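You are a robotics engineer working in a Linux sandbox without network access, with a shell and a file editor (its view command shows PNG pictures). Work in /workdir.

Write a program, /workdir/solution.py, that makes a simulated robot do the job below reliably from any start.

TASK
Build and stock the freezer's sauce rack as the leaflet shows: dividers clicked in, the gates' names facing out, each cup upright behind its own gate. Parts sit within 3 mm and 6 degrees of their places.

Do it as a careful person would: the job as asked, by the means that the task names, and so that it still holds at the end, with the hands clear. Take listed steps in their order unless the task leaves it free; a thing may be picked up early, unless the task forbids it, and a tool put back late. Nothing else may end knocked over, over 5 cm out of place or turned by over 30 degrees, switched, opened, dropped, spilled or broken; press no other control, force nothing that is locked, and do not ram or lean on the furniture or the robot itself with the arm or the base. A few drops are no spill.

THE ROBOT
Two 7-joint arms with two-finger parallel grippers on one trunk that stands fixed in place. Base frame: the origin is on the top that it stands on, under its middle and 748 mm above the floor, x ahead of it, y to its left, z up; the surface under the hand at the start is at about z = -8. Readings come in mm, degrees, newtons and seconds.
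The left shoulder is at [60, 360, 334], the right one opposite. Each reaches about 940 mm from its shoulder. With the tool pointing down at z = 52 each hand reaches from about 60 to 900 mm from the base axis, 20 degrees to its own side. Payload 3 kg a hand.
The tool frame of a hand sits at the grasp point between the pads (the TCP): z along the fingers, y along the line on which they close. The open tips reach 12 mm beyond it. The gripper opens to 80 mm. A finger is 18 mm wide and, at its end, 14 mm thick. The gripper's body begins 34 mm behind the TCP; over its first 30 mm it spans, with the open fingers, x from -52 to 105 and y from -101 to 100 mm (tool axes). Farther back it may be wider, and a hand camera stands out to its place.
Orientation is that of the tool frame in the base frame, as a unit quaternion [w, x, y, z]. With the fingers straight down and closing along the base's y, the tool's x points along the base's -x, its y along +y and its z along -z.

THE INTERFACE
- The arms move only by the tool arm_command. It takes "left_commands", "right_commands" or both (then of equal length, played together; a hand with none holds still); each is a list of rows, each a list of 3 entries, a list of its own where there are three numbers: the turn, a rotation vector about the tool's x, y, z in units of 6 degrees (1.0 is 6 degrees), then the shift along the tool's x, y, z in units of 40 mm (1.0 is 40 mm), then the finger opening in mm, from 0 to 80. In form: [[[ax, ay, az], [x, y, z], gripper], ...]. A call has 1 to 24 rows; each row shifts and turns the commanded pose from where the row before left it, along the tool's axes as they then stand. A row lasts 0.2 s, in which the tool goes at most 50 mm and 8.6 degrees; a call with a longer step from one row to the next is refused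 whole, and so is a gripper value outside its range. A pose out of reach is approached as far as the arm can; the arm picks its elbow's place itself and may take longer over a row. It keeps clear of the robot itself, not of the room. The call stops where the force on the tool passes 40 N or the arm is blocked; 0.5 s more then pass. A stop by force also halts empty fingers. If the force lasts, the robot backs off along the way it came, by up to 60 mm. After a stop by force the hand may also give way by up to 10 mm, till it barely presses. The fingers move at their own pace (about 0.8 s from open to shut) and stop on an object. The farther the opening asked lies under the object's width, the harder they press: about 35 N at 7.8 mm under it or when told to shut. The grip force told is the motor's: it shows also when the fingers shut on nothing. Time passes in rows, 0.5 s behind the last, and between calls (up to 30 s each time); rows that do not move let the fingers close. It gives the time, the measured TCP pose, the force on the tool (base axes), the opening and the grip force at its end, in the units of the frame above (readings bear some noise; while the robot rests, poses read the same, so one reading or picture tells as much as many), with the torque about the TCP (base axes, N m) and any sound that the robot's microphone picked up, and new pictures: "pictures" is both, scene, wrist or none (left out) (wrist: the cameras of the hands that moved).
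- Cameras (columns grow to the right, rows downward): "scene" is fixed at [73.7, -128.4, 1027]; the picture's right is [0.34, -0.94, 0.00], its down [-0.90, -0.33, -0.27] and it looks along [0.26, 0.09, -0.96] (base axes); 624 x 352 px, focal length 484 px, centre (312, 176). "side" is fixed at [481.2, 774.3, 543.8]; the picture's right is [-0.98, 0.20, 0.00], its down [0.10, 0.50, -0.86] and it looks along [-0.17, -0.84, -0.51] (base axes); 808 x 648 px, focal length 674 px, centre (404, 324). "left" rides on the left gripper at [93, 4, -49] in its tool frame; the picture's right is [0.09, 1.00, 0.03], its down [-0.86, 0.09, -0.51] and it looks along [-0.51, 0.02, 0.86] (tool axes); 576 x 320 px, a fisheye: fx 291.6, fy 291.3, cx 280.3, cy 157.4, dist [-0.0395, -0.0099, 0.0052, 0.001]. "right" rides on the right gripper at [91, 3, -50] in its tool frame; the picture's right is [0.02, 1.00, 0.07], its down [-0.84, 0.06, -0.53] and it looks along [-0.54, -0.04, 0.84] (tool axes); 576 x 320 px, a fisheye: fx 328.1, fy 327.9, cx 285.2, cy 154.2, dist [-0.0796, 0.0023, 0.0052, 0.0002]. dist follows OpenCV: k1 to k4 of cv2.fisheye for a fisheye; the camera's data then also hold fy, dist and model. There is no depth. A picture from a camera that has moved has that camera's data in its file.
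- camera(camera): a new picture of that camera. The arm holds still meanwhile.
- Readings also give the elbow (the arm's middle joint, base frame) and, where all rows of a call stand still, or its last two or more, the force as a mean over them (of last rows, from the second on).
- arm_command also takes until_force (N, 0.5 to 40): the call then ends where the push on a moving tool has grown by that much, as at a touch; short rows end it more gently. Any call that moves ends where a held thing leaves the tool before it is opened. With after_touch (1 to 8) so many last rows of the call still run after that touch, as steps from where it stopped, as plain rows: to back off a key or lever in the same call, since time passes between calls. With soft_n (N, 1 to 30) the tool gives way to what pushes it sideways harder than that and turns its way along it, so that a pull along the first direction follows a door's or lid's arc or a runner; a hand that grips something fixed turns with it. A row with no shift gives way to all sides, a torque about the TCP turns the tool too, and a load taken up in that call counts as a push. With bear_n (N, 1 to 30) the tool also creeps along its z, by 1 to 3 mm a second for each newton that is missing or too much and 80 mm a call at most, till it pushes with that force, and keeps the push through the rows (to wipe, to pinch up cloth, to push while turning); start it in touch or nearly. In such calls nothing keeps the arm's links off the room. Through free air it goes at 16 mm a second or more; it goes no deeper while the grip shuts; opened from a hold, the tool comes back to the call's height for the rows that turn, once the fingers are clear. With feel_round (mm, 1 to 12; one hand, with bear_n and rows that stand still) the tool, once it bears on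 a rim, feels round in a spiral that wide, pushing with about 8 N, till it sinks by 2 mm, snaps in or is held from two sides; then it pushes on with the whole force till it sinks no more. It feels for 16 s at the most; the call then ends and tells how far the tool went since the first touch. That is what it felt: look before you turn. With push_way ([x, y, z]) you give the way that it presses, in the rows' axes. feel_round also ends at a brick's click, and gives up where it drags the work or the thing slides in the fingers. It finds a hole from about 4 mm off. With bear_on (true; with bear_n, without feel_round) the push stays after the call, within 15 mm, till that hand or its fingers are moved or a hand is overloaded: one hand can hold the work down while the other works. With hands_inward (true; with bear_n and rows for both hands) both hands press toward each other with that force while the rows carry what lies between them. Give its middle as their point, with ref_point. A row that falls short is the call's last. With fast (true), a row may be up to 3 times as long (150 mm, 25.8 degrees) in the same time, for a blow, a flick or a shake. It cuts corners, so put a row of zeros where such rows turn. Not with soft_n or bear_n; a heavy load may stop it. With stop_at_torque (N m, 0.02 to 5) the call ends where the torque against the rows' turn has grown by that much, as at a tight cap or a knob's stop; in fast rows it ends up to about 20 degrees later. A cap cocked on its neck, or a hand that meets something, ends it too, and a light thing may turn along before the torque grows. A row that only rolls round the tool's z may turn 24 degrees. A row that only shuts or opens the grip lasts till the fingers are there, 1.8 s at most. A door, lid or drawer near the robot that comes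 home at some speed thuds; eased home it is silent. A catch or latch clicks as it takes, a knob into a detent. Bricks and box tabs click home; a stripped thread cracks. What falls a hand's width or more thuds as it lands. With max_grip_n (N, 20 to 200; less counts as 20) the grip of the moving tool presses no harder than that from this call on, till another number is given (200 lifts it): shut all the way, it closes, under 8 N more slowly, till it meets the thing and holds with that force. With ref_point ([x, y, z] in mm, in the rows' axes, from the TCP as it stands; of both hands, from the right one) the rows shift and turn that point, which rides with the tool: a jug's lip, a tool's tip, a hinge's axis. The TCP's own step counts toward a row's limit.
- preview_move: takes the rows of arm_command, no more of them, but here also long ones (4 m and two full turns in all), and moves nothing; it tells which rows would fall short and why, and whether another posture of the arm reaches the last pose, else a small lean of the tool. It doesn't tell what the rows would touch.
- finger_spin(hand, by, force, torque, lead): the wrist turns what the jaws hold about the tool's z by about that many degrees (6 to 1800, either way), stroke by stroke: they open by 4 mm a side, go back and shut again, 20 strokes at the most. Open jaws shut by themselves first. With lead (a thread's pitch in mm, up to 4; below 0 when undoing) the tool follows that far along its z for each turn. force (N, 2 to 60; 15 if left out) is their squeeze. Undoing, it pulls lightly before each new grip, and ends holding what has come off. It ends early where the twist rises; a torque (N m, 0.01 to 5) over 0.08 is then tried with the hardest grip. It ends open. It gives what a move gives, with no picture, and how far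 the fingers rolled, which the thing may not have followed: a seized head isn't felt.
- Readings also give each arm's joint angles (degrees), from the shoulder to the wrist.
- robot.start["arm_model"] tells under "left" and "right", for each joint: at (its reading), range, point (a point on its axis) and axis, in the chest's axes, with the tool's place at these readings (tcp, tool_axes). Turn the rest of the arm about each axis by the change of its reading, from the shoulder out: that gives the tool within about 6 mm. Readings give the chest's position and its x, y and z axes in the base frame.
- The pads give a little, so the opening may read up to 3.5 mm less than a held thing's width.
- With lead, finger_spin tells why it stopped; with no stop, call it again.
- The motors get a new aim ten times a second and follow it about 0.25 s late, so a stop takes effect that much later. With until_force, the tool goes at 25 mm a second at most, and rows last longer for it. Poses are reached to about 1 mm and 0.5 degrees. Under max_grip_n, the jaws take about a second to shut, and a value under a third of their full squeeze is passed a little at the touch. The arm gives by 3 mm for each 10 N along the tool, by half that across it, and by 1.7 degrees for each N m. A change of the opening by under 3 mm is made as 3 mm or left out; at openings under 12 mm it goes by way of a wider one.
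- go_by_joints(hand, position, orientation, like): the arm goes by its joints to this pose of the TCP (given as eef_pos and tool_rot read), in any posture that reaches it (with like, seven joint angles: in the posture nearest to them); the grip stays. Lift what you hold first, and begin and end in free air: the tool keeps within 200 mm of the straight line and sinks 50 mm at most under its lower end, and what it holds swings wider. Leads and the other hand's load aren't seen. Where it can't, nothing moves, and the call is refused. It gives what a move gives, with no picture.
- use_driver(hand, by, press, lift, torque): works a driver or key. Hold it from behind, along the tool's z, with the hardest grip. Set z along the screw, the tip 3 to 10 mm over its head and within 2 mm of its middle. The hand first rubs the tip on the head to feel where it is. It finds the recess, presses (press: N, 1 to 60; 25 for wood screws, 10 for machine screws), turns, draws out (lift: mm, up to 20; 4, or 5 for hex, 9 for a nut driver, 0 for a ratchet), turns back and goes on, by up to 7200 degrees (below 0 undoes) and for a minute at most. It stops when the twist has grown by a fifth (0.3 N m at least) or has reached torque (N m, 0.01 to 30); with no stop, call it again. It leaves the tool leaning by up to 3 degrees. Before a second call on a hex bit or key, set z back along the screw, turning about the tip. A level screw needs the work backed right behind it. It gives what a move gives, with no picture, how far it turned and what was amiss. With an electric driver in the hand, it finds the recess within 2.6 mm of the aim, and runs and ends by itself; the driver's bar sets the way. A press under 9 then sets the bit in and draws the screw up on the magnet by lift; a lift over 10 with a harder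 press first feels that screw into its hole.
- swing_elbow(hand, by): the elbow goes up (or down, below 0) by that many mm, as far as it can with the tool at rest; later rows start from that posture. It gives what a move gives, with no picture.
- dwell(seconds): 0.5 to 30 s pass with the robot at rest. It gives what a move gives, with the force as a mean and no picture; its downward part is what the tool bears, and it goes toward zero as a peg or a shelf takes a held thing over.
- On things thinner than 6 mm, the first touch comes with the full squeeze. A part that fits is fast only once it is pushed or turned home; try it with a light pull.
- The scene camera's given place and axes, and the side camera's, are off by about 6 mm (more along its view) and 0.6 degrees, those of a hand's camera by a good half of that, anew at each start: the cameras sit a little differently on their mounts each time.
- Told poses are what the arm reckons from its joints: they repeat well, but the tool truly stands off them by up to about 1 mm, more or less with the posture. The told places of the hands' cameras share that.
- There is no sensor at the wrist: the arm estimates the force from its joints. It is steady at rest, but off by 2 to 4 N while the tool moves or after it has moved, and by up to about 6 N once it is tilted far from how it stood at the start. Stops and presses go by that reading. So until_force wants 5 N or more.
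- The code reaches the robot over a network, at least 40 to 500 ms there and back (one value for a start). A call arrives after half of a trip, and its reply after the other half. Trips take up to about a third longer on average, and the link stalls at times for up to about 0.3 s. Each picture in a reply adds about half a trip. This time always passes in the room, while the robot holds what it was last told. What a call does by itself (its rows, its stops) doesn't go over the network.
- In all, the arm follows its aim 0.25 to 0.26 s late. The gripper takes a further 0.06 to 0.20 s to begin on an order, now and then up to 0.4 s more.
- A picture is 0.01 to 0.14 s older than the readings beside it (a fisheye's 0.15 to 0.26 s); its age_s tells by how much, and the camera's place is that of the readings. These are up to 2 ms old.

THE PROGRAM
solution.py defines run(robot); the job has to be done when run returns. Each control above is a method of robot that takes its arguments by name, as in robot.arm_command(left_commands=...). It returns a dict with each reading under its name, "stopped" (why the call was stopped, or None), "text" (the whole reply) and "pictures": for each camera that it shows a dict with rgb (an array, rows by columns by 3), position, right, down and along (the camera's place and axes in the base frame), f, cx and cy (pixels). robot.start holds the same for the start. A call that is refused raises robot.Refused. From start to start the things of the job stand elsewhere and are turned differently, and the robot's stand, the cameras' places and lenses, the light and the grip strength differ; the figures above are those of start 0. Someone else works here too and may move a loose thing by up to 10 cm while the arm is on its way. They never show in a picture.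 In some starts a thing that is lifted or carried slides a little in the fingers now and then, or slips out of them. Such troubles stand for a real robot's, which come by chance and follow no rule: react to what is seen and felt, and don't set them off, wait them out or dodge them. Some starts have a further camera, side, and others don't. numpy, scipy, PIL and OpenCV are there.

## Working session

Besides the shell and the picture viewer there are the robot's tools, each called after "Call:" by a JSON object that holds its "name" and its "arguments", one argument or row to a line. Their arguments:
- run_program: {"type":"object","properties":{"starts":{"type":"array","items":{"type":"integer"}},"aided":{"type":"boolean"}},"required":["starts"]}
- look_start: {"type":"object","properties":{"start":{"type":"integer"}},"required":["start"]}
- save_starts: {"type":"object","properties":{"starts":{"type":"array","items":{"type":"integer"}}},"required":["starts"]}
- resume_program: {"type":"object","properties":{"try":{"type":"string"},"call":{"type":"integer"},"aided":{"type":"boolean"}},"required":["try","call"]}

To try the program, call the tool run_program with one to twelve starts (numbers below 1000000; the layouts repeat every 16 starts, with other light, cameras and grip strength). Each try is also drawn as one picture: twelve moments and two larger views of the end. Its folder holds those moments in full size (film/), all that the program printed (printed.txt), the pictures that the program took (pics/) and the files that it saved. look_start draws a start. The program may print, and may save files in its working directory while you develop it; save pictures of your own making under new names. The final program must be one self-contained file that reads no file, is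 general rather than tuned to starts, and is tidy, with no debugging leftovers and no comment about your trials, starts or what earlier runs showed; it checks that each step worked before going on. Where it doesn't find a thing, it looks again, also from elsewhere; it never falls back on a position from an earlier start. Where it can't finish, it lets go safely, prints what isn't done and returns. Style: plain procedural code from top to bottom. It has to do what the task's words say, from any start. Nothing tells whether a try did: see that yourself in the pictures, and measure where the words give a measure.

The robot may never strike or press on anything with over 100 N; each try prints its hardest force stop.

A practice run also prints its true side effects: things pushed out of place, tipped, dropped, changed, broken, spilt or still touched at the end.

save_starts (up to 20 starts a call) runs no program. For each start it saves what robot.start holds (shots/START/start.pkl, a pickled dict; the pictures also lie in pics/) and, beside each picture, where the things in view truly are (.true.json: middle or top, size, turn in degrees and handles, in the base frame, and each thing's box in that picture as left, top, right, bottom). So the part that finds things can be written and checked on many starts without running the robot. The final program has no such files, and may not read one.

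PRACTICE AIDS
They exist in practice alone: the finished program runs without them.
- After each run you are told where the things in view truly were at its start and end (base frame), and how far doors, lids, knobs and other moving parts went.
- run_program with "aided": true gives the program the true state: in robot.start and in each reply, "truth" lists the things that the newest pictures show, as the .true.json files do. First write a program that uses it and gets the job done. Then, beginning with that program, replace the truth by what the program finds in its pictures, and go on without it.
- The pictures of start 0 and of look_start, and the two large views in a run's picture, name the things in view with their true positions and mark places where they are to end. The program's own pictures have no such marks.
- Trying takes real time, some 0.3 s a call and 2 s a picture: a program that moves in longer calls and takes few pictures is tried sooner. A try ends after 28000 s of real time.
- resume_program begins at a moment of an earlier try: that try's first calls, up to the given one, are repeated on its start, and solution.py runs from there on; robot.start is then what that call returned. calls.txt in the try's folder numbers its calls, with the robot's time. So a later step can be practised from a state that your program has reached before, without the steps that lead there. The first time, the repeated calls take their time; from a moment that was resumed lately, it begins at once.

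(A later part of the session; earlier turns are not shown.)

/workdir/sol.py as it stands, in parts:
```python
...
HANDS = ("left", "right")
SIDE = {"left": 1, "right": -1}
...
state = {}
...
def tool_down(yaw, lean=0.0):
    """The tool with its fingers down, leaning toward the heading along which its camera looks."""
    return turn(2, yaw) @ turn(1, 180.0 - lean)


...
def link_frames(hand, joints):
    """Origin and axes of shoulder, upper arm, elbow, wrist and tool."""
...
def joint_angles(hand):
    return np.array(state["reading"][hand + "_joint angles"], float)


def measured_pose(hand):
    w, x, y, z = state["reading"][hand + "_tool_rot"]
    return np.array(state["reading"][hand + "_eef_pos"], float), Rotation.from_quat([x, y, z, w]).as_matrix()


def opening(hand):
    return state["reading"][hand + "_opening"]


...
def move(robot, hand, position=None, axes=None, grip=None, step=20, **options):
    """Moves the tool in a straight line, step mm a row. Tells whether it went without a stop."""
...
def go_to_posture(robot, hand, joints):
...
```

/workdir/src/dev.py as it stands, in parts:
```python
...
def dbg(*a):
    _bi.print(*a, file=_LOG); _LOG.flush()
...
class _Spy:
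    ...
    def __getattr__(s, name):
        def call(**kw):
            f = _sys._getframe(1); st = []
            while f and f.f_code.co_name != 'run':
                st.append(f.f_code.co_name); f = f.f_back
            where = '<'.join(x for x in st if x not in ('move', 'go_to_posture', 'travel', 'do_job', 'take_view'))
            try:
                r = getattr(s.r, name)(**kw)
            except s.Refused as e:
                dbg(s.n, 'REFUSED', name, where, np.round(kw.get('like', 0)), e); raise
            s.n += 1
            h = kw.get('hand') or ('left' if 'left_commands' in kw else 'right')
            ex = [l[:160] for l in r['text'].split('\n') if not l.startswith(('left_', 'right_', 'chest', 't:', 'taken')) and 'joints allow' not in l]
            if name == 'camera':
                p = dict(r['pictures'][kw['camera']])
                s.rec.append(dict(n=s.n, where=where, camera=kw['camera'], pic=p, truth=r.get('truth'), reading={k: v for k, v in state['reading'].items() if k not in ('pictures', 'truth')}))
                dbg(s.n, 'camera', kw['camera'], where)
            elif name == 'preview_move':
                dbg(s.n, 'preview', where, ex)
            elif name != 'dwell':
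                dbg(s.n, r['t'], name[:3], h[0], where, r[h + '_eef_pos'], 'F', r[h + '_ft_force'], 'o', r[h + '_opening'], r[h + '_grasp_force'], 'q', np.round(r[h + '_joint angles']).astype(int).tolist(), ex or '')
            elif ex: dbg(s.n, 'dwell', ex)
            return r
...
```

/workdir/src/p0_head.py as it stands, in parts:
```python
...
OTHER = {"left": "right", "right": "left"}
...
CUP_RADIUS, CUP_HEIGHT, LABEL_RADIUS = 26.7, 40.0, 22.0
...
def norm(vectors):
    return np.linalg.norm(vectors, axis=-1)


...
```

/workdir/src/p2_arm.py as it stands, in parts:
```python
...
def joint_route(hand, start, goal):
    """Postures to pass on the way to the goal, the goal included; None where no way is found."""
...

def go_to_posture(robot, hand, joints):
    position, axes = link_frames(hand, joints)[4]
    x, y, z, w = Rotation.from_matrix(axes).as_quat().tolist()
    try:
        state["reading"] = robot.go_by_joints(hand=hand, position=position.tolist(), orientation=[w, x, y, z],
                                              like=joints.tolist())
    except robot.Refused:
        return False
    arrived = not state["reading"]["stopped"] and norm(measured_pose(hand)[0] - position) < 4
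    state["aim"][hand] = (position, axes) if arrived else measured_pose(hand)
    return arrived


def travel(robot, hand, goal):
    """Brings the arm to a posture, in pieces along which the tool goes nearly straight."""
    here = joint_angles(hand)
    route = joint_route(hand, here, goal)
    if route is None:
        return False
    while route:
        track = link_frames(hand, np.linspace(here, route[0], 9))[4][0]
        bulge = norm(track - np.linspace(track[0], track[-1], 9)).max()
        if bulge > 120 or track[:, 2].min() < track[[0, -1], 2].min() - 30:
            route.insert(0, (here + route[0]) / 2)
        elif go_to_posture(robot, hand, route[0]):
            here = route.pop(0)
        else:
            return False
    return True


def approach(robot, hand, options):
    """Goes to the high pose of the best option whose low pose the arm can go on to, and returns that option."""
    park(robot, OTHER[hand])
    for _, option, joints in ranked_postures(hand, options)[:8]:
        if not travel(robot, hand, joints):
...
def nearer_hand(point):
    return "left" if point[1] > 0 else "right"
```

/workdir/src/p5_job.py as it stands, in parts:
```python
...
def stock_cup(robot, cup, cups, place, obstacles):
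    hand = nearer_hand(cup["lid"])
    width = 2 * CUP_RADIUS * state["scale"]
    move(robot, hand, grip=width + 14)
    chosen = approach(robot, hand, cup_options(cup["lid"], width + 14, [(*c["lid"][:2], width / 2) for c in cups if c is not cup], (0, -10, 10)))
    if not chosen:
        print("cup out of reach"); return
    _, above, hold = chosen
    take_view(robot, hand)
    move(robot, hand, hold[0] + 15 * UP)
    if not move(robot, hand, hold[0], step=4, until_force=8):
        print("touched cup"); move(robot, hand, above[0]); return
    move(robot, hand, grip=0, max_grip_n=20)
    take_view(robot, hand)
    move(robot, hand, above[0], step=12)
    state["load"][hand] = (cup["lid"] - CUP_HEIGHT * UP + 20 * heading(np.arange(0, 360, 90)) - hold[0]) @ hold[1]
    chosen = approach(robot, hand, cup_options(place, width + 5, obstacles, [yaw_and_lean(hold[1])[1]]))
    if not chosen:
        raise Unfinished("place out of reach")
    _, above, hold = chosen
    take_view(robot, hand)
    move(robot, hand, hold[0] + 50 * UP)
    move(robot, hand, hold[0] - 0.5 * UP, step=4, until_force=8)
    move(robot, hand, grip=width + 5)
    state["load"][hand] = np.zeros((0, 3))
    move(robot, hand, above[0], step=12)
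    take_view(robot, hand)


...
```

```bash
cd /workdir; d=$(ls -d runs/* | tail -1); sed -n '48,66p;108,126p' $d/log.txt | cut -c1-200
```

```text
67 88.9 go_ l approach<look<find_panels [309.4, 190.6, 165.8] F [-1.0, -0.9, -2.1] o 80.0 0.0 q [28, -12, 17, 158, -21, 58, -29] 
69 camera left look<find_panels
70 93.0 go_ l approach<look<find_panels [307.4, 247.2, 176.3] F [0.3, -1.3, -0.5] o 80.0 0.0 q [70, -44, -52, 171, -51, 58, -24] 
72 camera left look<find_panels
73 96.7 go_ l approach<look<find_panels [373.5, 236.8, 216.6] F [1.2, -0.6, -1.5] o 80.0 0.0 q [15, -9, 2, 145, 10, 73, 13] 
75 camera left look<find_panels
76 99.3 arm l pick_panel<fit_panel [373.8, 236.7, 216.5] F [0.7, -0.6, -0.1] o 18.3 0.0 q [15, -8, 1, 145, 10, 73, 13] 
77 101.2 go_ l approach<pick_panel<fit_panel [319.6, 178.3, 107.6] F [0.2, -1.2, -1.3] o 18.3 0.0 q [23, -6, 12, 165, 14, 29, 23] 
78 preview approach<pick_panel<fit_panel ['every row is in reach']
79 102.6 arm l pick_panel<fit_panel [319.5, 178.6, 55.9] F [0.8, -2.8, 0.4] o 18.3 0.0 q [23, 6, 12, 164, 15, 18, 22] 
80 104.4 arm l pick_panel<fit_panel [319.8, 177.7, 30.8] F [0.1, -0.7, 0.3] o 18.3 0.0 q [23, 13, 12, 163, 14, 13, 21] 
81 105.6 arm l pick_panel<fit_panel [319.7, 177.9, 30.8] F [-0.3, -0.2, 0.1] o 4.0 35.3 q [23, 13, 12, 163, 14, 13, 21] 
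82 107.0 arm l pick_panel<fit_panel [319.5, 178.1, 46.0] F [0.3, -2.1, -2.2] o 4.0 35.1 q [23, 9, 12, 164, 15, 16, 22] 
83 108.5 arm l pick_panel<fit_panel [318.9, 178.5, 107.7] F [0.4, -1.6, -2.5] o 4.0 35.0 q [23, -6, 12, 165, 14, 30, 23] 
85 camera left fit_panel
86 111.7 go_ l approach<fit_panel [340.0, -94.0, 107.4] F [-0.2, -0.8, -1.8] o 4.0 35.3 q [42, 21, 15, 127, 6, 37, 58] 
87 preview approach<fit_panel ['every row is in reach']
89 camera left fit_panel
90 114.4 arm l feel_into_slot<fit_panel [340.5, -94.1, 46.5] F [-1.1, -1.8, -0.7] o 4.0 34.6 q [41, 30, 15, 126, 3, 30, 59] 
138 173.7 arm l fit_panel [322.2, 34.6, 30.3] F [0.6, -1.5, 0.0] o 11.8 0.1 q [28, 23, 18, 143, 19, 29, 36] 
139 175.1 arm l fit_panel [322.6, 34.3, 107.8] F [-0.4, -1.2, -1.5] o 11.8 0.1 q [27, 10, 20, 144, 20, 40, 37] 
141 camera left fit_panel
142 177.6 arm l pick_panel<fit_panel [322.8, 34.3, 107.4] F [-0.4, -1.2, -1.4] o 18.0 0.0 q [27, 10, 20, 144, 20, 40, 37] 
143 179.9 go_ l approach<pick_panel<fit_panel [446.7, 143.0, 104.7] F [-0.4, -2.0, 0.9] o 18.0 0.1 q [-10, 12, 44, 149, 82, 7, 47] 
144 182.2 go_ l approach<pick_panel<fit_panel [315.7, 313.8, 107.8] F [1.0, -1.1, -1.2] o 18.0 0.0 q [-51, 16, 72, 153, 143, -26, 56] 
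145 preview approach<pick_panel<fit_panel ['every row is in reach']
146 183.5 arm l pick_panel<fit_panel [316.1, 313.9, 55.6] F [-0.3, -1.0, 0.7] o 18.0 0.0 q [-26, 20, 49, 155, 126, -18, 76] 
147 185.3 arm l pick_panel<fit_panel [316.2, 313.9, 30.4] F [-0.3, -0.9, 2.0] o 18.0 0.0 q [-8, 21, 33, 157, 116, -12, 88] 
148 186.5 arm l pick_panel<fit_panel [316.2, 314.0, 30.6] F [-0.7, -0.5, 1.8] o 4.0 35.6 q [-8, 21, 33, 157, 116, -12, 88] 
149 187.9 arm l pick_panel<fit_panel [316.0, 313.7, 45.4] F [-2.0, -0.9, -3.9] o 4.0 34.8 q [-19, 20, 43, 156, 122, -16, 81] 
150 189.4 arm l pick_panel<fit_panel [315.7, 314.3, 107.6] F [0.3, -1.9, -1.8] o 4.0 34.6 q [-51, 16, 71, 153, 144, -26, 55] 
152 camera left fit_panel
152 REFUSED go_by_joints approach<fit_panel [ -3.  -5.  37. 159.  75. -10.  52.] it found no way there; nothing moved
152 REFUSED go_by_joints approach<fit_panel [  5.  -7.  32. 161.  66.  -4. -50.] it found no way there; nothing moved
152 REFUSED go_by_joints approach<fit_panel [-52.  20.  90. 151.  46. -10.   8.] it found no way there; nothing moved
153 193.3 go_ l approach<fit_panel [406.4, 84.5, 168.1] F [0.0, -1.1, 0.0] o 4.0 34.3 q [-44, 24, 92, 147, 101, -14, 67] 
153 REFUSED go_by_joints approach<fit_panel [-53.  44.  85. 156. -71.  47. 101.] it found no way there; nothing moved
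PRINT Not done: seat out of reach
```

```bash
cd /workdir; cat sol.py > solution.py; cat >> solution.py <<'EOF'
def setup(robot):
    start = robot.start
    state.update(reading=robot.dwell(seconds=0.5), heard="", clutter_z=61.0, leaflet=(np.array([520.0, 0, 0]), 7.0, 215), scale=1.03, origin=np.array([231.78, -10.48, 6.2]), yaw=7.59,
                 mount={c: np.zeros(6) for c in ('left', 'right', 'scene', 'side')}, aim={}, grip={}, load={}, shoulder={}, camera_on_tool={})
    for hand in HANDS:
        state["aim"][hand] = measured_pose(hand)
        state["camera_on_tool"][hand] = (np.array([92, 3, -50.]), np.array([-.52, 0, .85]))
        state["shoulder"][hand] = np.array([60, 360 * SIDE[hand], 334.])
        state["grip"][hand] = 80 if opening(hand) > 10 else 0
        state["load"][hand] = np.zeros((0, 3))
EOF
sed -n '/^def setup/,$p' solution.py > src/setup.py
cat >> solution.py <<'EOF'
def run(robot):
    setup(robot); h = 'left'
    q0 = joint_angles(h)
    for empty in (0, 1):
        for goal in ([-3, -5, 37, 159, 75, -10, 52], [-52, 20, 90, 151, 46, -10, 8]):
            for f in (1, .8, .6, .4, .2):
                q = q0 + f * (goal - q0)
                p, R = link_frames(h, q)[4]
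                dbg('try', f, q, p, R[2])
                if go_to_posture(robot, h, q):
                    ok = go_to_posture(robot, h, np.array(goal, float))
                    if ok: go_to_posture(robot, h, q)
                    go_to_posture(robot, h, q0)
                    break
        if not empty:
            move(robot, h, np.array([316, 314, 31.]), tool_down(2), step=8)
            move(robot, h, grip=18)
            move(robot, h, np.array([316, 314, 108.]))
    dbg(robot.preview_move(left_commands=[[[0, 0, 0], [0, 0, -1], 18]] * 6))
    dbg(robot.preview_move(left_commands=[[[0, 0, 0], [1, 0, 0], 18]] * 6))
EOF
cat src/dev.py >> solution.py
cat > last.sh <<'EOF'
ls -d /workdir/runs/* | tail -${1:-1}
EOF
chmod +x last.sh
```

```text
(no output)
```

Call:
{"name": "resume_program", "arguments": {
  "try": "007_start0",
  "call": 152
}}

```text
start 0: the program ran to its end; ended at 229 s after 24 calls; force stops 0; side effects: none; picture: runs/008_start0/film.png
truly, at the start (base frame, mm): red marinara gate middle [513.0, -260.0, 18.0], turned 101.0 degrees; black back stop middle [502.0, -182.0, 25.0], turned 98.0 degrees; red marinara cup middle [375.0, -282.0, 13.0], turned -88.0 degrees; red marinara cup middle [352.0, -171.0, 13.0], turned -93.0 degrees; red marinara cup middle [376.0, -367.0, 13.0], turned -75.0 degrees; yellow alfredo gate middle [444.0, -190.0, 18.0], turned -82.0 degrees; black back stop middle [455.0, -268.0, 25.0], turned -78.0 degrees; yellow alfredo cup middle [230.0, -278.0, 13.0], turned -10.0 degrees; green pesto gate middle [524.0, -338.0, 18.0], turned 98.0 degrees; black back stop middle [465.0, -346.0, 25.0], turned -82.0 degrees; green pesto cup middle [311.0, -407.0, 13.0], turned -111.0 degrees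; green pesto cup middle [195.0, -156.0, 13.0], turned 93.0 degrees; white divider middle [316.0, 314.0, 17.0], turned 92.0 degrees; white divider middle [317.0, 269.0, 17.0], turned 92.0 degrees; white divider middle [319.0, 224.0, 17.0], turned 92.0 degrees; white divider middle [320.0, 178.0, 17.0], turned 91.0 degrees
truly, at the end (base frame, mm): red marinara gate middle [513.0, -260.0, 18.0], turned 101.0 degrees; black back stop middle [502.0, -182.0, 25.0], turned 98.0 degrees; red marinara cup middle [375.0, -282.0, 13.0], turned -88.0 degrees; red marinara cup middle [352.0, -171.0, 13.0], turned -93.0 degrees; red marinara cup middle [376.0, -367.0, 13.0], turned -75.0 degrees; yellow alfredo gate middle [444.0, -190.0, 18.0], turned -82.0 degrees; black back stop middle [455.0, -268.0, 25.0], turned -78.0 degrees; yellow alfredo cup middle [230.0, -278.0, 13.0], turned -10.0 degrees; green pesto gate middle [524.0, -338.0, 18.0], turned 98.0 degrees; black back stop middle [465.0, -346.0, 25.0], turned -82.0 degrees; green pesto cup middle [311.0, -407.0, 13.0], turned -111.0 degrees; green pesto cup middle [195.0, -156.0, 13.0], turned 93.0 degrees; white divider middle [337.0, 324.0, 11.0], turned 0.0 degrees; white divider middle [322.0, 34.0, 17.0], turned 98.0 degrees; white divider middle [331.0, -31.0, 17.0], turned 97.0 degrees; white divider middle [339.0, -95.0, 17.0], turned 98.0 degrees
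```

```bash
cd /workdir; cut -c1-600 $(./last.sh)/log.txt | head -n -1
```

```text
try 1 [ -3.  -5.  37. 159.  75. -10.  52.] [467.14 238.41 190.73] [ 0.12 -0.49 -0.86]
1 REFUSED go_by_joints  [ -3.  -5.  37. 159.  75. -10.  52.] it found no way there; nothing moved
try 0.8 [-12.58  -0.76  43.84 157.82  88.7  -13.22  52.64] [451.91 279.5  163.56] [ 0.17 -0.42 -0.89]
2 194.2 go_ l  [451.7, 279.6, 164.1] F [-0.9, 0.3, -2.5] o 4.0 35.3 q [-16, 0, 47, 157, 92, -14, 50] 
3 195.3 go_ l  [466.9, 238.4, 190.5] F [-1.7, 0.3, -1.7] o 4.0 35.5 q [-4, -5, 38, 158, 78, -10, 49] 
4 196.5 go_ l  [452.3, 279.9, 163.4] F [-0.6, -1.2, -1.8] o 4.0 35.1 q [-5, -1, 36, 158, 89, -13, 52] 
5 198.9 go_ l  [315.9, 314.7, 107.4] F [0.6, -0.7, -1.4] o 4.0 35.1 q [-50, 16, 70, 153, 145, -26, 53] 
try 1 [-52.  20.  90. 151.  46. -10.   8.] [488.55  85.44 206.58] [-0.13 -0.59 -0.8 ]
5 REFUSED go_by_joints  [-52.  20.  90. 151.  46. -10.   8.] it found no way there; nothing moved
try 0.8 [-51.78  19.24  86.24 151.42  65.5  -13.22  17.44] [490.57 155.33 175.72] [ 0.09 -0.53 -0.84]
6 202.0 go_ l  [490.8, 155.3, 176.1] F [-1.3, -0.5, -1.0] o 4.0 35.2 q [-52, 18, 86, 151, 66, -13, 18] 
7 203.3 go_ l  [488.9, 85.6, 206.7] F [-1.3, -1.0, -0.4] o 4.0 35.0 q [-52, 20, 90, 150, 51, -9, 3] 
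8 204.6 go_ l  [491.0, 156.2, 175.6] F [-1.6, -1.0, -1.4] o 4.0 34.7 q [-52, 18, 86, 152, 65, -13, 18] 
9 207.6 go_ l  [316.3, 314.3, 107.1] F [0.7, -1.3, -2.1] o 4.0 35.2 q [-50, 16, 71, 153, 143, -26, 56] 
10 211.4 arm l  [316.5, 316.0, 69.9] F [-0.8, -2.2, 0.4] o 4.0 34.5 q [-6, 15, 21, 150, 163, -17, 120] ['left hand out of reach, approached as far as the arm can: row 16 (row 16: joint 5, 7 at its end (1 is at the shoulder); short by 3.0 mm and 6.0 degrees)']
11 212.7 arm l  [316.5, 316.0, 69.7] F [-0.9, -2.2, 0.6] o 18.0 0.0 q [-6, 15, 21, 150, 163, -17, 120] 
12 213.7 arm l  [316.4, 314.8, 107.6] F [-0.8, -3.2, -1.2] o 18.0 0.1 q [-25, 9, 40, 150, 165, -23, 118] 
try 1 [ -3.  -5.  37. 159.  75. -10.  52.] [467.14 238.41 190.73] [ 0.12 -0.49 -0.86]
13 216.6 go_ l  [467.3, 238.0, 190.5] F [-1.0, -0.3, 0.2] o 18.0 0.0 q [-9, -5, 44, 158, 79, -10, 48] 
14 217.6 go_ l  [467.1, 238.0, 191.1] F [-0.9, -0.6, 0.3] o 18.0 0.1 q [-10, -5, 44, 158, 79, -10, 48] 
15 218.6 go_ l  [467.1, 238.0, 191.0] F [-0.8, -0.7, 0.2] o 18.0 0.0 q [-10, -5, 44, 158, 79, -10, 48] 
16 220.8 go_ l  [315.6, 314.4, 107.3] F [0.6, -0.5, -0.9] o 18.0 0.0 q [-50, 16, 70, 153, 144, -26, 54] 
try 1 [-52.  20.  90. 151.  46. -10.   8.] [488.55  85.44 206.58] [-0.13 -0.59 -0.8 ]
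17 224.0 go_ l  [488.6, 84.8, 206.7] F [-0.6, -1.4, 0.4] o 18.0 0.1 q [-51, 20, 90, 150, 51, -10, 4] 
18 224.8 go_ l  [488.6, 85.1, 206.5] F [-0.5, -1.2, 0.4] o 18.0 0.0 q [-51, 20, 90, 150, 51, -10, 4] 
19 225.6 go_ l  [488.6, 85.1, 206.5] F [-0.4, -1.3, 0.4] o 18.0 0.0 q [-51, 20, 90, 150, 51, -10, 4] 
20 228.8 go_ l  [315.7, 314.6, 107.4] F [0.5, -0.7, -1.4] o 18.0 0.1 q [-50, 16, 71, 153, 144, -26, 55] 
21 preview  ['left hand would fall short: row 2, 3, 4, 5, 6 (row 2: joint 5, 6 at its end (1 is at the shoulder); short by 25.0 mm and 0.0 degrees; another posture of the arm']
{'stopped': None, 'text': 'left hand would fall short: row 2, 3, 4, 5, 6 (row 2: joint 5, 6 at its end (1 is at the shoulder); short by 25.0 mm and 0.0 degrees; another posture of the arm reaches the last pose)', 'left hand would fall short': 'row 2, 3, 4, 5, 6 (row 2: joint 5, 6 at its end (1 is at the shoulder); short by 25.0 mm and 0.0 degrees; another posture of the arm reaches the last pose)', 'pictures': {}}
22 preview  ['left hand would fall short: row 4, 5, 6 (row 4: joint 5, 6 at its end (1 is at the shoulder); short by 31.0 mm and 0.0 degrees; another posture of the arm reach']
{'stopped': None, 'text': 'left hand would fall short: row 4, 5, 6 (row 4: joint 5, 6 at its end (1 is at the shoulder); short by 31.0 mm and 0.0 degrees; another posture of the arm reaches the last pose)', 'left hand would fall short': 'row 4, 5, 6 (row 4: joint 5, 6 at its end (1 is at the shoulder); short by 31.0 mm and 0.0 degrees; another posture of the arm reaches the last pose)', 'pictures': {}}
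```

```bash
cd /workdir; cat > ed.py <<'EOF'
def sub(f, a, b, n=1):
    p = '/workdir/src/' + f; s = open(p).read()
    assert s.count(a) >= 1 and (n == 0 or s.count(a) == n), (f, s.count(a), a[:60])
    open(p, 'w').write(s.replace(a, b))
def func(f, name, new):
    import re
    p = '/workdir/src/' + f; s = open(p).read()
    m = re.search(r'^def %s\(.*?(?=\n\n\n|\Z)' % name, s, re.S | re.M); assert m, name
    new = new.strip('\n')
    open(p, 'w').write(s[:m.start()] + new + s[m.end():] if new else s[:m.start()] + s[m.end() + 3:])
EOF
python3 - <<'EOF'
from ed import *
func('p2_arm.py','go_to_posture','''
def go_to_posture(robot, hand, joints):
    position, axes = link_frames(hand, joints)[4]
    x, y, z, w = Rotation.from_matrix(axes).as_quat().tolist()
    state["reading"] = robot.go_by_joints(hand=hand, position=position.tolist(), orientation=[w, x, y, z],
                                          like=joints.tolist())
    arrived = not state["reading"]["stopped"] and norm(measured_pose(hand)[0] - position) < 4
    state["aim"][hand] = (position, axes) if arrived else measured_pose(hand)
    return arrived
''')
func('p2_arm.py','travel','''
def travel(robot, hand, goal):
    """Brings the arm to a posture, in pieces along which the tool goes nearly straight."""
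    here = joint_angles(hand)
    route = joint_route(hand, here, goal)
    if route is None:
        return False
    while route:
        track = link_frames(hand, np.linspace(here, route[0], 9))[4][0]
        bulge = norm(track - np.linspace(track[0], track[-1], 9)).max()
        if bulge < 120 and track[:, 2].min() > track[[0, -1], 2].min() - 30:
            try:
                if not go_to_posture(robot, hand, route[0]):
                    return False
                here = route.pop(0)
                continue
            except robot.Refused:
                if norm(route[0] - here) < 15:
                    return False
        route.insert(0, (here + route[0]) / 2)
    return True
''')
sub('p5_job.py','''    hand = nearer_hand(cup["lid"])
    width = 2 * CUP_RADIUS * state["scale"]
''','''    width = 2 * CUP_RADIUS * state["scale"]
    hand = nearer_hand(cup["lid"])
    if norm(cup["lid"][:2] - state["shoulder"][hand][:2]) < 135: hand = OTHER[hand]
''')
EOF
cat src/p0_head.py src/p1_cam.py src/p2_arm.py src/p3_plate.py src/aided_find.py src/p5_job.py > sol.py; cat sol.py src/dev.py > solution.py
```

```text
(no output)
```

Call:
{"name": "run_program", "arguments": {
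  "starts": [0,5,12],
  "aided": true
}}

```text
start 0: the program ran to its end; ended at 575 s after 483 calls; force stops 1, the hardest at 46 N; side effects: none; picture: runs/009_start0/film.png
truly, at the start (base frame, mm): red marinara gate middle [513.0, -260.0, 18.0], turned 101.0 degrees; black back stop middle [502.0, -182.0, 25.0], turned 98.0 degrees; red marinara cup middle [375.0, -282.0, 13.0], turned -88.0 degrees; red marinara cup middle [352.0, -171.0, 13.0], turned -93.0 degrees; red marinara cup middle [376.0, -367.0, 13.0], turned -75.0 degrees; yellow alfredo gate middle [444.0, -190.0, 18.0], turned -82.0 degrees; black back stop middle [455.0, -268.0, 25.0], turned -78.0 degrees; yellow alfredo cup middle [230.0, -278.0, 13.0], turned -10.0 degrees; green pesto gate middle [524.0, -338.0, 18.0], turned 98.0 degrees; black back stop middle [465.0, -346.0, 25.0], turned -82.0 degrees; green pesto cup middle [311.0, -407.0, 13.0], turned -111.0 degrees; green pesto cup middle [195.0, -156.0, 13.0], turned 93.0 degrees; white divider middle [316.0, 314.0, 17.0], turned 92.0 degrees; white divider middle [317.0, 269.0, 17.0], turned 92.0 degrees; white divider middle [319.0, 224.0, 17.0], turned 92.0 degrees; white divider middle [320.0, 178.0, 17.0], turned 91.0 degrees
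truly, at the end (base frame, mm): red marinara gate middle [223.0, 57.0, 17.0], turned -83.0 degrees; black back stop middle [399.0, 77.0, 25.0], turned 97.0 degrees; red marinara cup middle [254.0, 58.0, 27.0], turned 12.0 degrees; red marinara cup middle [311.0, 65.0, 27.0], turned -82.0 degrees; red marinara cup middle [368.0, 73.0, 27.0], turned -35.0 degrees; yellow alfredo gate middle [231.0, -8.0, 17.0], turned -83.0 degrees; black back stop middle [293.0, 0.0, 25.0], turned -82.0 degrees; yellow alfredo cup middle [230.0, -278.0, 13.0], turned -10.0 degrees; green pesto gate middle [239.0, -73.0, 17.0], turned -83.0 degrees; black back stop middle [358.0, -58.0, 25.0], turned -83.0 degrees; green pesto cup middle [272.0, -71.0, 27.0], turned 173.0 degrees; green pesto cup middle [328.0, -64.0, 27.0], turned 153.0 degrees; white divider middle [315.0, 100.0, 17.0], turned -83.0 degrees; white divider middle [323.0, 36.0, 17.0], turned 97.0 degrees; white divider middle [330.0, -29.0, 17.0], turned 97.0 degrees; white divider middle [338.0, -93.0, 17.0], turned 97.0 degrees
cup out of reach

start 5: the program ran to its end; ended at 278 s after 232 calls; force stops 0; side effects: lane divider0 is still touched; picture: runs/009_start5/film.png
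truly, at the start (base frame, mm): red marinara gate middle [405.0, -292.0, 18.0], turned -96.0 degrees; black back stop middle [462.0, -298.0, 25.0], turned -96.0 degrees; red marinara cup middle [156.0, -102.0, 13.0], turned -82.0 degrees; red marinara cup middle [330.0, -283.0, 13.0], turned -103.0 degrees; red marinara cup middle [175.0, -453.0, 13.0], turned -165.0 degrees; yellow alfredo gate middle [389.0, -442.0, 18.0], turned 84.0 degrees; black back stop middle [397.0, -367.0, 25.0], turned 84.0 degrees; yellow alfredo cup middle [289.0, -360.0, 13.0], turned -89.0 degrees; green pesto gate middle [445.0, -448.0, 18.0], turned -96.0 degrees; black back stop middle [454.0, -373.0, 25.0], turned 84.0 degrees; green pesto cup middle [117.0, -188.0, 13.0], turned -88.0 degrees; green pesto cup middle [306.0, -446.0, 13.0], turned -111.0 degrees; white divider middle [384.0, 279.0, 18.0], turned 83.0 degrees; white divider middle [379.0, 236.0, 18.0], turned 83.0 degrees; white divider middle [374.0, 193.0, 18.0], turned 83.0 degrees; white divider middle [369.0, 149.0, 18.0], turned 83.0 degrees
truly, at the end (base frame, mm): red marinara gate middle [405.0, -292.0, 18.0], turned -96.0 degrees; black back stop middle [462.0, -298.0, 25.0], turned -96.0 degrees; red marinara cup middle [156.0, -102.0, 13.0], turned -82.0 degrees; red marinara cup middle [330.0, -283.0, 13.0], turned -103.0 degrees; red marinara cup middle [175.0, -453.0, 13.0], turned -165.0 degrees; yellow alfredo gate middle [389.0, -442.0, 18.0], turned 84.0 degrees; black back stop middle [397.0, -367.0, 25.0], turned 84.0 degrees; yellow alfredo cup middle [289.0, -360.0, 13.0], turned -89.0 degrees; green pesto gate middle [445.0, -448.0, 18.0], turned -96.0 degrees; black back stop middle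 [454.0, -373.0, 25.0], turned 84.0 degrees; green pesto cup middle [117.0, -188.0, 13.0], turned -88.0 degrees; green pesto cup middle [306.0, -446.0, 13.0], turned -111.0 degrees; white divider middle [304.0, 11.0, 17.0], turned 103.0 degrees; white divider middle [319.0, -50.0, 17.0], turned 103.0 degrees; white divider middle [333.0, -111.0, 17.0], turned 103.0 degrees; white divider middle [347.0, -171.0, 17.0], turned 103.0 degrees
Not done: not in

start 12: the program ran to its end; ended at 465 s after 337 calls; force stops 0; side effects: lane stop0 is still touched; picture: runs/009_start12/film.png
truly, at the start (base frame, mm): red marinara gate middle [451.0, -243.0, 22.0], turned 104.0 degrees; black back stop middle [524.0, -303.0, 29.0], turned 106.0 degrees; red marinara cup middle [185.0, -329.0, 17.0], turned -62.0 degrees; red marinara cup middle [160.0, -121.0, 17.0], turned -109.0 degrees; red marinara cup middle [280.0, -392.0, 17.0], turned -46.0 degrees; yellow alfredo gate middle [487.0, -156.0, 22.0], turned 101.0 degrees; black back stop middle [469.0, -317.0, 29.0], turned 104.0 degrees; yellow alfredo cup middle [324.0, -162.0, 17.0], turned -81.0 degrees; green pesto gate middle [506.0, -229.0, 22.0], turned -73.0 degrees; black back stop middle [432.0, -169.0, 29.0], turned 104.0 degrees; green pesto cup middle [251.0, -239.0, 17.0], turned -105.0 degrees; green pesto cup middle [340.0, -261.0, 17.0], turned -60.0 degrees; white divider middle [360.0, 359.0, 21.0], turned 55.0 degrees; white divider middle [335.0, 323.0, 21.0], turned 55.0 degrees; white divider middle [310.0, 288.0, 21.0], turned 55.0 degrees; white divider middle [285.0, 252.0, 21.0], turned 55.0 degrees
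truly, at the end (base frame, mm): red marinara gate middle [245.0, 60.0, 21.0], turned -81.0 degrees; black back stop middle [414.0, 80.0, 44.0], turned 99.0 degrees; red marinara cup middle [185.0, -329.0, 17.0], turned -62.0 degrees; red marinara cup middle [160.0, -121.0, 17.0], turned -109.0 degrees; red marinara cup middle [280.0, -392.0, 17.0], turned -46.0 degrees; yellow alfredo gate middle [255.0, -2.0, 21.0], turned -82.0 degrees; black back stop middle [469.0, -317.0, 29.0], turned 104.0 degrees; yellow alfredo cup middle [324.0, -162.0, 17.0], turned -81.0 degrees; green pesto gate middle [263.0, -64.0, 21.0], turned -82.0 degrees; black back stop middle [432.0, -170.0, 29.0], turned 104.0 degrees; green pesto cup middle [251.0, -239.0, 17.0], turned -105.0 degrees; green pesto cup middle [340.0, -261.0, 17.0], turned -60.0 degrees; white divider middle [333.0, 104.0, 21.0], turned 98.0 degrees; white divider middle [342.0, 42.0, 21.0], turned 98.0 degrees; white divider middle [351.0, -20.0, 21.0], turned -82.0 degrees; white divider middle [360.0, -82.0, 21.0], turned -82.0 degrees
Not done: not in
```

```bash
cd /workdir; for d in $(./last.sh 3); do echo $d; grep -E "REFUSED|PRINT|\['" $d/log.txt | grep -v "every row" | sed -e 's/ q \[[^]]*\]//' | cut -c1-170 | head -24; done
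```

```text
/workdir/runs/009_start0
92 117.8 arm l fit_panel [340.7, -94.4, 30.1] F [-4.2, 5.3, 21.3] o 4.0 35.3 ['heard: snap']
114 143.5 arm l fit_panel [332.1, -30.1, 30.5] F [-8.8, 7.4, 28.3] o 4.0 34.6 ['heard: snap']
136 170.0 arm l fit_panel [322.8, 34.4, 30.1] F [-7.8, 3.9, 25.9] o 4.0 35.5 ['heard: snap']
152 REFUSED go_by_joints approach<fit_panel [ -2.  -5.  36. 159.  76. -10.  50.] it found no way there; nothing moved
161 202.8 arm l fit_panel [313.6, 98.8, 30.5] F [-8.6, 2.0, 27.9] o 4.0 35.5 ['heard: snap']
249 313.9 arm r fit_panel [238.8, -72.5, 39.8] F [-0.7, -0.8, 2.0] o 3.1 34.9 ['stops so far: 1, the hardest at 46 N', 'stopped in row 10 (right hand): the force on the t
250 314.7 arm r fit_panel [238.9, -72.3, 39.7] F [-1.3, 0.1, 4.0] o 3.1 35.2 ['stops so far: 1, the hardest at 46 N']
251 316.2 arm r fit_panel [238.9, -72.1, 38.7] F [-1.2, 0.6, 2.0] o 12.1 0.1 ['stops so far: 1, the hardest at 46 N']
252 317.7 arm r fit_panel [240.6, -75.1, 109.4] F [-0.8, 2.0, 0.1] o 12.1 0.0 ['stops so far: 1, the hardest at 46 N']
253 dwell ['stops so far: 1, the hardest at 46 N']
255 320.0 arm r pick_panel<fit_panel [240.7, -75.0, 109.1] F [-0.9, 2.0, 0.2] o 18.0 0.0 ['stops so far: 1, the hardest at 46 N']
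256 322.4 go_ r approach<pick_panel<fit_panel [501.8, -181.2, 123.5] F [-1.5, 0.7, -0.2] o 18.0 0.0 ['stops so far: 1, the hardest at 46 N']
258 323.7 arm r pick_panel<fit_panel [500.6, -180.6, 72.1] F [-0.9, -1.0, 1.1] o 18.0 0.1 ['stops so far: 1, the hardest at 46 N']
259 326.1 arm r pick_panel<fit_panel [501.5, -181.9, 47.0] F [0.1, -0.3, 1.4] o 18.0 0.0 ['stops so far: 1, the hardest at 46 N']
260 327.1 arm r pick_panel<fit_panel [501.4, -181.8, 46.9] F [0.3, -0.3, 1.3] o 4.0 35.0 ['stops so far: 1, the hardest at 46 N']
261 328.5 arm r pick_panel<fit_panel [501.7, -182.2, 62.2] F [-1.1, 0.6, -0.8] o 4.0 35.2 ['stops so far: 1, the hardest at 46 N']
262 329.9 arm r pick_panel<fit_panel [501.5, -182.0, 123.5] F [-0.7, -0.2, 1.2] o 4.0 34.8 ['stops so far: 1, the hardest at 46 N']
263 dwell ['stops so far: 1, the hardest at 46 N']
265 332.9 go_ r approach<fit_panel [398.7, 77.6, 123.4] F [-0.4, 0.3, 2.0] o 4.0 34.8 ['stops so far: 1, the hardest at 46 N']
267 dwell ['stops so far: 1, the hardest at 46 N']
269 335.7 arm r feel_into_slot<fit_panel [398.6, 77.4, 62.1] F [-2.0, 1.2, 0.7] o 4.0 35.3 ['stops so far: 1, the hardest at 46 N']
270 337.7 arm r feel_into_slot<fit_panel [399.2, 77.5, 48.6] F [-1.3, 1.9, 2.1] o 4.0 35.1 ['stops so far: 1, the hardest at 46 N']
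271 339.9 arm r fit_panel [399.8, 78.1, 46.5] F [-6.0, -2.6, 22.9] o 4.0 34.6 ['stops so far: 1, the hardest at 46 N']
272 341.2 arm r fit_panel [399.8, 78.3, 46.5] F [-1.8, 0.4, 6.2] o 4.0 34.7 ['stops so far: 1, the hardest at 46 N']
/workdir/runs/009_start12
87 REFUSED go_by_joints approach<fit_panel [ 42.  19.  13. 131.  -9.  31.  71.] it found no way there; nothing moved
87 REFUSED go_by_joints approach<fit_panel [  8.  14.  39. 138.  44.   8.  62.] it found no way there; nothing moved
96 140.9 arm l fit_panel [359.8, -80.6, 33.9] F [-4.0, 8.3, 20.8] o 3.9 43.3 ['heard: snap']
113 REFUSED go_by_joints approach<fit_panel [ 36.  12.  15. 142.  -7.  26.  67.] it found no way there; nothing moved
113 REFUSED go_by_joints approach<fit_panel [  0.  14.  36. 144.  54.   3.  50.] it found no way there; nothing moved
122 178.4 arm l fit_panel [349.8, -18.6, 33.5] F [-4.0, 7.6, 20.5] o 3.9 43.0 ['heard: snap']
144 208.3 arm l fit_panel [339.3, 43.3, 34.0] F [-11.4, 5.6, 26.9] o 3.9 43.5 ['heard: snap']
166 237.0 arm l fit_panel [329.6, 105.3, 33.6] F [-2.8, 6.8, 25.6] o 3.9 43.3 ['heard: snap']
PRINT Not done: not in
/workdir/runs/009_start5
1 1.0 arm l begin [559.8, 19.5, 380.4] F [0.1, 2.3, 1.5] o 80.0 0.0 ['head pan, tilt: [-20.9, 62.7]']
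2 2.4 arm r begin [505.4, -462.5, 380.2] F [0.4, 1.5, -0.4] o 80.0 0.0 ['head pan, tilt: [-20.9, 62.7]']
3 3.5 go_ r park<approach<look<find_plate [455.5, -415.7, 377.4] F [-0.3, 0.3, 0.9] o 80.0 0.0 ['head pan, tilt: [-20.9, 62.7]']
4 5.3 go_ l approach<look<find_plate [337.1, 60.8, 338.9] F [0.2, 0.6, 0.2] o 80.0 0.1 ['head pan, tilt: [-20.9, 62.7]']
5 dwell ['head pan, tilt: [-20.9, 62.7]']
7 8.4 go_ l approach<look<calibrate [329.4, -58.4, 327.4] F [0.8, 2.1, 1.5] o 80.0 0.0 ['head pan, tilt: [-20.9, 62.7]']
8 dwell ['head pan, tilt: [-20.9, 62.7]']
10 11.6 go_ l approach<look<calibrate [307.8, -62.3, 150.2] F [-1.8, 1.4, 3.4] o 80.0 0.1 ['head pan, tilt: [-20.9, 62.7]']
11 dwell ['head pan, tilt: [-20.9, 62.7]']
13 15.0 go_ l approach<look<calibrate [305.2, -13.6, 146.4] F [-1.2, -1.2, 0.2] o 80.0 0.0 ['head pan, tilt: [-20.9, 62.7]']
14 dwell ['head pan, tilt: [-20.9, 62.7]']
16 18.6 go_ l approach<look<calibrate [334.4, -128.5, 124.0] F [-3.7, 1.7, -0.9] o 80.0 0.1 ['head pan, tilt: [-20.9, 62.7]']
17 dwell ['head pan, tilt: [-20.9, 62.7]']
19 23.2 go_ l approach<look<calibrate [352.9, -92.9, 150.7] F [-0.3, -1.6, 0.0] o 80.0 0.0 ['head pan, tilt: [-20.9, 62.7]']
20 dwell ['head pan, tilt: [-20.9, 62.7]']
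22 25.8 go_ l approach<look<calibrate [322.4, -92.3, 259.1] F [0.0, -1.7, 1.0] o 80.0 0.1 ['head pan, tilt: [-20.9, 62.7]']
23 dwell ['head pan, tilt: [-20.9, 62.7]']
25 30.1 go_ l park<approach<look<calibrate [455.1, 415.6, 377.3] F [-1.6, -0.9, 0.8] o 80.0 0.1 ['head pan, tilt: [-20.9, 62.7]']
26 32.0 go_ r approach<look<calibrate [326.1, -69.7, 317.3] F [-0.5, 0.2, 0.1] o 80.0 0.0 ['head pan, tilt: [-20.9, 62.7]']
27 dwell ['head pan, tilt: [-20.9, 62.7]']
29 35.3 go_ r approach<look<calibrate [311.0, -73.8, 141.6] F [-0.6, 1.2, 1.2] o 80.0 0.0 ['head pan, tilt: [-20.9, 62.7]']
30 dwell ['head pan, tilt: [-20.9, 62.7]']
32 38.8 go_ r approach<look<calibrate [299.7, -106.5, 146.2] F [-0.8, 1.5, 1.1] o 80.0 0.0 ['head pan, tilt: [-20.9, 62.7]']
33 dwell ['head pan, tilt: [-20.9, 62.7]']
```

```bash
cd /workdir; sed -i "s/'chest', 't:', 'taken')/'chest', 't:', 'taken', 'head pan', 'stops so far')/" src/dev.py; cat > lg.sh <<'EOF'
#!/bin/bash
# lg.sh run from to
awk -v a=$2 -v b=$3 '{ if ($1+0>0) n=$1+0; if (n>=a && n<=b) print }' /workdir/runs/$1/log.txt | grep -v -E " dwell|every row" | sed -E -e "s/'(head pan|stops so far)[^']*',? ?//g" -e "s/ \[\]//" -e "s/stopped in row ([0-9]+) \((left|right) hand\): the force on the tool changed.*/TOUCH/" -e 's/<(fit_panel|stock_cup)//' -e 's/, /,/g' | if [ -z "$4" ]; then sed -E 's/ q \[[^]]*\]//'; else cat; fi | cut -c1-${W:-190}
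EOF
chmod +x lg.sh; ./lg.sh 009_start0 236 251 q; echo; ./lg.sh 009_start5 170 232 | grep -E "TOUCH|pick|go_"; echo; ./lg.sh 009_start12 240 275;  ./lg.sh 009_start12 276 337 | grep TOUCH | awk '{print $6}' | tr '\n' ' '; for s in 5 12; do tail -1 runs/009_start$s/log.txt; done
```

```text
236 296.9 arm r feel_into_slot [239.6,-75.7,40.1] F [-1.4,0.4,2.7] o 3.1 35.0 q [48,12,5,165,-18,4,-27] ["TOUCH
237 297.9 arm r feel_into_slot [238.6,-75.0,47.6] F [-0.2,0.0,1.6] o 3.1 34.5 q [46,10,7,165,-17,5,-27] 
238 298.7 arm r feel_into_slot [240.3,-74.6,47.1] F [-0.1,-0.7,1.0] o 3.1 35.2 q [45,10,8,165,-16,5,-28] 
239 300.6 arm r feel_into_slot [240.9,-74.9,40.2] F [-0.3,-0.5,3.2] o 3.1 35.5 q [48,12,5,164,-18,4,-27] ["TOUCH
240 301.6 arm r feel_into_slot [241.3,-75.2,46.4] F [-1.8,0.3,-0.3] o 3.1 35.4 q [45,11,8,165,-16,5,-28] 
241 302.4 arm r feel_into_slot [240.2,-74.0,47.3] F [-0.3,-8.2,0.3] o 3.1 35.3 q [46,10,7,164,-17,6,-27] 
242 304.2 arm r feel_into_slot [240.4,-74.0,40.6] F [0.5,-6.4,3.5] o 3.1 35.6 q [48,12,5,164,-18,5,-26] ["TOUCH
243 305.2 arm r feel_into_slot [239.3,-71.0,45.4] F [0.2,-8.3,-1.0] o 3.1 34.5 q [46,11,7,164,-17,6,-26] 
244 306.0 arm r feel_into_slot [239.6,-73.1,47.6] F [-3.8,8.1,2.5] o 3.1 34.6 q [44,11,9,165,-16,4,-28] 
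245 307.2 arm r feel_into_slot [239.7,-72.9,47.4] F [-1.3,1.1,1.2] o 3.1 34.2 q [44,11,9,165,-16,4,-28] ["TOUCH
246 308.2 arm r feel_into_slot [241.1,-76.5,53.4] F [-1.6,6.8,-0.3] o 3.1 35.0 q [42,9,12,166,-15,5,-30] 
247 309.1 arm r feel_into_slot [239.2,-73.5,53.1] F [-0.5,-0.6,0.2] o 3.1 34.4 q [42,9,11,165,-15,5,-29] 
248 311.4 arm r feel_into_slot [238.7,-72.8,40.2] F [0.7,-0.3,0.7] o 3.1 35.3 q [47,12,6,164,-18,3,-26] ["TOUCH
249 313.9 arm r fit_panel [238.8,-72.5,39.8] F [-0.7,-0.8,2.0] o 3.1 34.9 q [48,12,5,164,-19,3,-26] ['stopped in row 10 (right hand): the force on the tool passed its limit at 46 N (the read
250 314.7 arm r fit_panel [238.9,-72.3,39.7] F [-1.3,0.1,4.0] o 3.1 35.2 q [48,12,5,164,-19,3,-26]
251 316.2 arm r fit_panel [238.9,-72.1,38.7] F [-1.2,0.6,2.0] o 12.1 0.1 q [48,13,5,164,-19,2,-25]

172 209.2 arm l feel_into_slot [305.3,11.4,45.8] F [-1.8,3.3,-0.2] o 2.5 39.3 ["TOUCH
175 212.5 arm l feel_into_slot [310.9,10.2,45.8] F [-7.4,2.8,1.1] o 2.5 38.6 ["TOUCH
178 216.0 arm l feel_into_slot [308.9,9.3,45.9] F [-3.2,4.8,1.6] o 2.5 38.9 ["TOUCH
181 219.6 arm l feel_into_slot [306.0,9.2,45.9] F [-3.4,0.4,2.2] o 2.5 39.0 ["TOUCH
184 223.0 arm l feel_into_slot [310.4,11.5,46.0] F [-5.6,5.4,2.7] o 2.5 38.9 ["TOUCH
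187 226.6 arm l feel_into_slot [311.3,10.5,46.0] F [-3.3,0.8,1.1] o 2.5 39.6 ["TOUCH
190 229.8 arm l feel_into_slot [304.7,9.5,45.9] F [-1.3,4.9,0.9] o 2.5 38.5 ["TOUCH
193 233.4 arm l feel_into_slot [305.2,9.4,46.2] F [-2.4,2.4,0.3] o 2.5 38.9 ["TOUCH
196 236.8 arm l feel_into_slot [311.4,11.2,46.2] F [-4.4,4.9,2.7] o 2.5 38.6 ["TOUCH
199 240.3 arm l feel_into_slot [313.4,10.9,46.5] F [-2.1,0.4,1.4] o 2.5 39.1 ["TOUCH
202 243.9 arm l feel_into_slot [303.8,10.3,46.6] F [-1.5,3.9,1.3] o 2.5 39.1 ["TOUCH
205 247.2 arm l feel_into_slot [312.8,10.4,46.8] F [-5.9,4.9,1.3] o 2.5 38.7 ["TOUCH
208 250.8 arm l feel_into_slot [304.7,8.6,46.7] F [-0.4,5.6,0.3] o 2.5 38.8 ["TOUCH
211 254.2 arm l feel_into_slot [302.8,8.5,46.7] F [-2.9,1.1,0.8] o 2.5 39.2 ["TOUCH
214 257.6 arm l feel_into_slot [313.6,12.1,46.9] F [-5.4,6.5,2.9] o 2.5 39.4 ["TOUCH
217 261.1 arm l feel_into_slot [314.9,12.0,46.9] F [-2.6,2.7,0.4] o 2.5 39.2 ["TOUCH
220 264.7 arm l feel_into_slot [301.7,8.8,47.0] F [-0.7,5.7,1.0] o 2.5 39.3 ["TOUCH
223 268.0 arm l feel_into_slot [314.9,11.5,47.3] F [-5.6,5.5,2.8] o 2.5 39.0 ["TOUCH
226 271.1 arm l feel_into_slot [303.4,7.5,47.7] F [-0.4,6.5,1.6] o 2.5 38.9 ["TOUCH
229 274.7 arm l feel_into_slot [300.8,7.9,47.7] F [-2.5,0.7,3.0] o 2.5 38.9 ["TOUCH
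232 278.2 arm l feel_into_slot [316.6,10.9,49.6] F [-2.1,1.0,1.2] o 0.0 30.8 ["TOUCH

240 340.5 go_ r approach<pick_panel [523.8,-303.4,124.4] F [0.0,2.0,0.3] o 17.9 0.0 
242 342.1 arm r pick_panel [524.2,-303.0,74.3] F [0.7,0.9,0.3] o 17.9 0.1 
243 344.0 arm r pick_panel [524.3,-303.1,49.1] F [0.8,0.3,0.2] o 17.9 0.0 
244 345.3 arm r pick_panel [524.3,-303.1,49.3] F [1.0,0.5,0.1] o 3.9 43.3 
245 346.8 arm r pick_panel [524.3,-303.2,64.8] F [-0.1,1.1,-0.4] o 2.8 43.3 
246 348.4 arm r pick_panel [523.8,-303.1,124.9] F [0.4,2.1,-0.6] o 2.8 43.3 
248 camera right fit_panel
249 352.4 go_ r approach [411.5,87.1,125.1] F [0.1,1.7,-0.5] o 2.8 42.8 
252 camera right fit_panel
253 355.7 arm r feel_into_slot [411.9,86.8,65.0] F [0.8,-0.1,0.5] o 2.8 43.5 
254 357.7 arm r feel_into_slot [411.8,86.9,59.1] F [0.1,1.3,1.4] o 2.8 43.2 ["TOUCH
255 358.8 arm r feel_into_slot [411.8,86.8,64.7] F [-0.1,1.5,-0.6] o 2.8 42.7 
256 359.7 arm r feel_into_slot [411.8,87.3,64.5] F [0.3,-2.7,1.3] o 2.8 43.3 
257 361.6 arm r feel_into_slot [411.8,87.2,59.5] F [0.5,-1.9,2.5] o 2.8 42.9 ["TOUCH
258 362.7 arm r feel_into_slot [410.9,87.3,63.4] F [0.0,-3.9,-1.6] o 2.8 43.5 
259 363.8 arm r feel_into_slot [411.4,86.1,65.5] F [-0.8,1.9,1.6] o 2.8 42.4 
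260 365.9 arm r feel_into_slot [411.8,86.4,58.8] F [-0.6,1.2,1.7] o 2.8 43.2 ["TOUCH
261 367.0 arm r feel_into_slot [411.8,85.5,65.6] F [-0.9,5.6,-1.8] o 2.8 42.5 
262 367.9 arm r feel_into_slot [410.6,85.8,66.0] F [2.1,2.2,-0.2] o 2.8 43.1 
263 370.1 arm r feel_into_slot [410.9,86.0,58.9] F [0.5,1.8,1.2] o 2.8 42.8 ["TOUCH
264 371.2 arm r feel_into_slot [409.5,86.5,65.2] F [2.8,2.3,-1.4] o 2.8 42.4 
265 372.1 arm r feel_into_slot [411.4,86.8,64.9] F [-0.9,1.4,-0.6] o 2.8 43.0 
266 374.2 arm r feel_into_slot [411.9,86.7,58.9] F [0.3,2.0,1.4] o 2.8 42.8 ["TOUCH
267 375.4 arm r feel_into_slot [412.4,87.1,65.4] F [-2.3,0.4,1.1] o 2.8 43.7 
268 376.3 arm r feel_into_slot [412.4,87.9,65.4] F [-0.9,-6.5,3.1] o 2.8 43.6 
269 378.4 arm r feel_into_slot [412.6,87.6,59.6] F [-0.8,1.3,1.0] o 2.8 42.7 ["TOUCH
270 379.5 arm r feel_into_slot [412.2,88.5,63.8] F [0.4,-4.2,-2.2] o 2.8 43.1 
271 380.4 arm r feel_into_slot [411.8,85.7,67.0] F [0.4,6.2,-0.3] o 2.8 42.7 
272 382.8 arm r feel_into_slot [412.5,86.2,59.0] F [0.8,1.0,0.3] o 2.8 43.1 ["TOUCH
273 383.9 arm r feel_into_slot [411.2,85.0,65.6] F [-0.6,7.6,-1.0] o 2.8 43.3 
274 384.8 arm r feel_into_slot [410.4,86.7,65.8] F [1.5,-2.3,-0.4] o 2.8 42.6 
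275 386.8 arm r feel_into_slot [410.6,86.9,59.2] F [1.7,-0.9,1.2] o 2.8 43.3 ["TOUCH
[411.5,87.6,59.5] [411.3,87.2,59.1] [411.8,86.5,59.3] [411.5,87.0,59.3] [411.4,89.5,60.0] [410.6,88.3,59.2] [413.1,82.5,59.4] [413.2,85.6,59.8] [411.9,85.9,65.7] [410.1,89.9,68.8] [412.7,92.5,68.5] [410.0,84.1,68.6] [413.6,82.1,68.4] [411.8,89.9,68.5] [411.4,84.1,68.2] [410.8,90.0,68.3] [413.8,91.4,68.7] [410.9,82.7,68.6] [414.2,81.2,69.0] real 183.6724989414215 cpu 3.566817263 {'origin': array([ 240.09, -102.05,    7.18]), 'yaw': np.float64(13.237166767508372), 'scale': np.float64(0.9903705382268934), 'mount': {'scene': array([0., 0., 0., 0., 0., 0.]), 'right': array([-2.15, -2.11,  0.96, -0.23, -0.19,  0.11]), 'left': array([-3.24, -0.58, -2.97,  0.  , -0.16, -0.07]), 'side': array([0., 0., 0., 0., 0., 0.])}, 'leaflet': (array([ 500.18, -141.21,   -8.  ]), np.float64(-8.024928336872929), 215)}
real 355.38356590270996 cpu 4.653800911 {'origin': array([252.7 ,  -2.35,  10.94]), 'yaw': np.float64(9.09966961243941), 'scale': np.float64(0.9957503993388993), 'mount': {'scene': array([0., 0., 0., 0., 0., 0.]), 'right': array([-1.78, -4.01, -4.01, -0.05, -0.07,  0.2 ]), 'left': array([ 0.14,  2.96,  0.97, -0.28, -0.14,  0.08]), 'side': array([0., 0., 0., 0., 0., 0.])}, 'leaflet': (array([519.73,   2.22,  -8.  ]), np.float64(7.984539485814257), 215)}
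```

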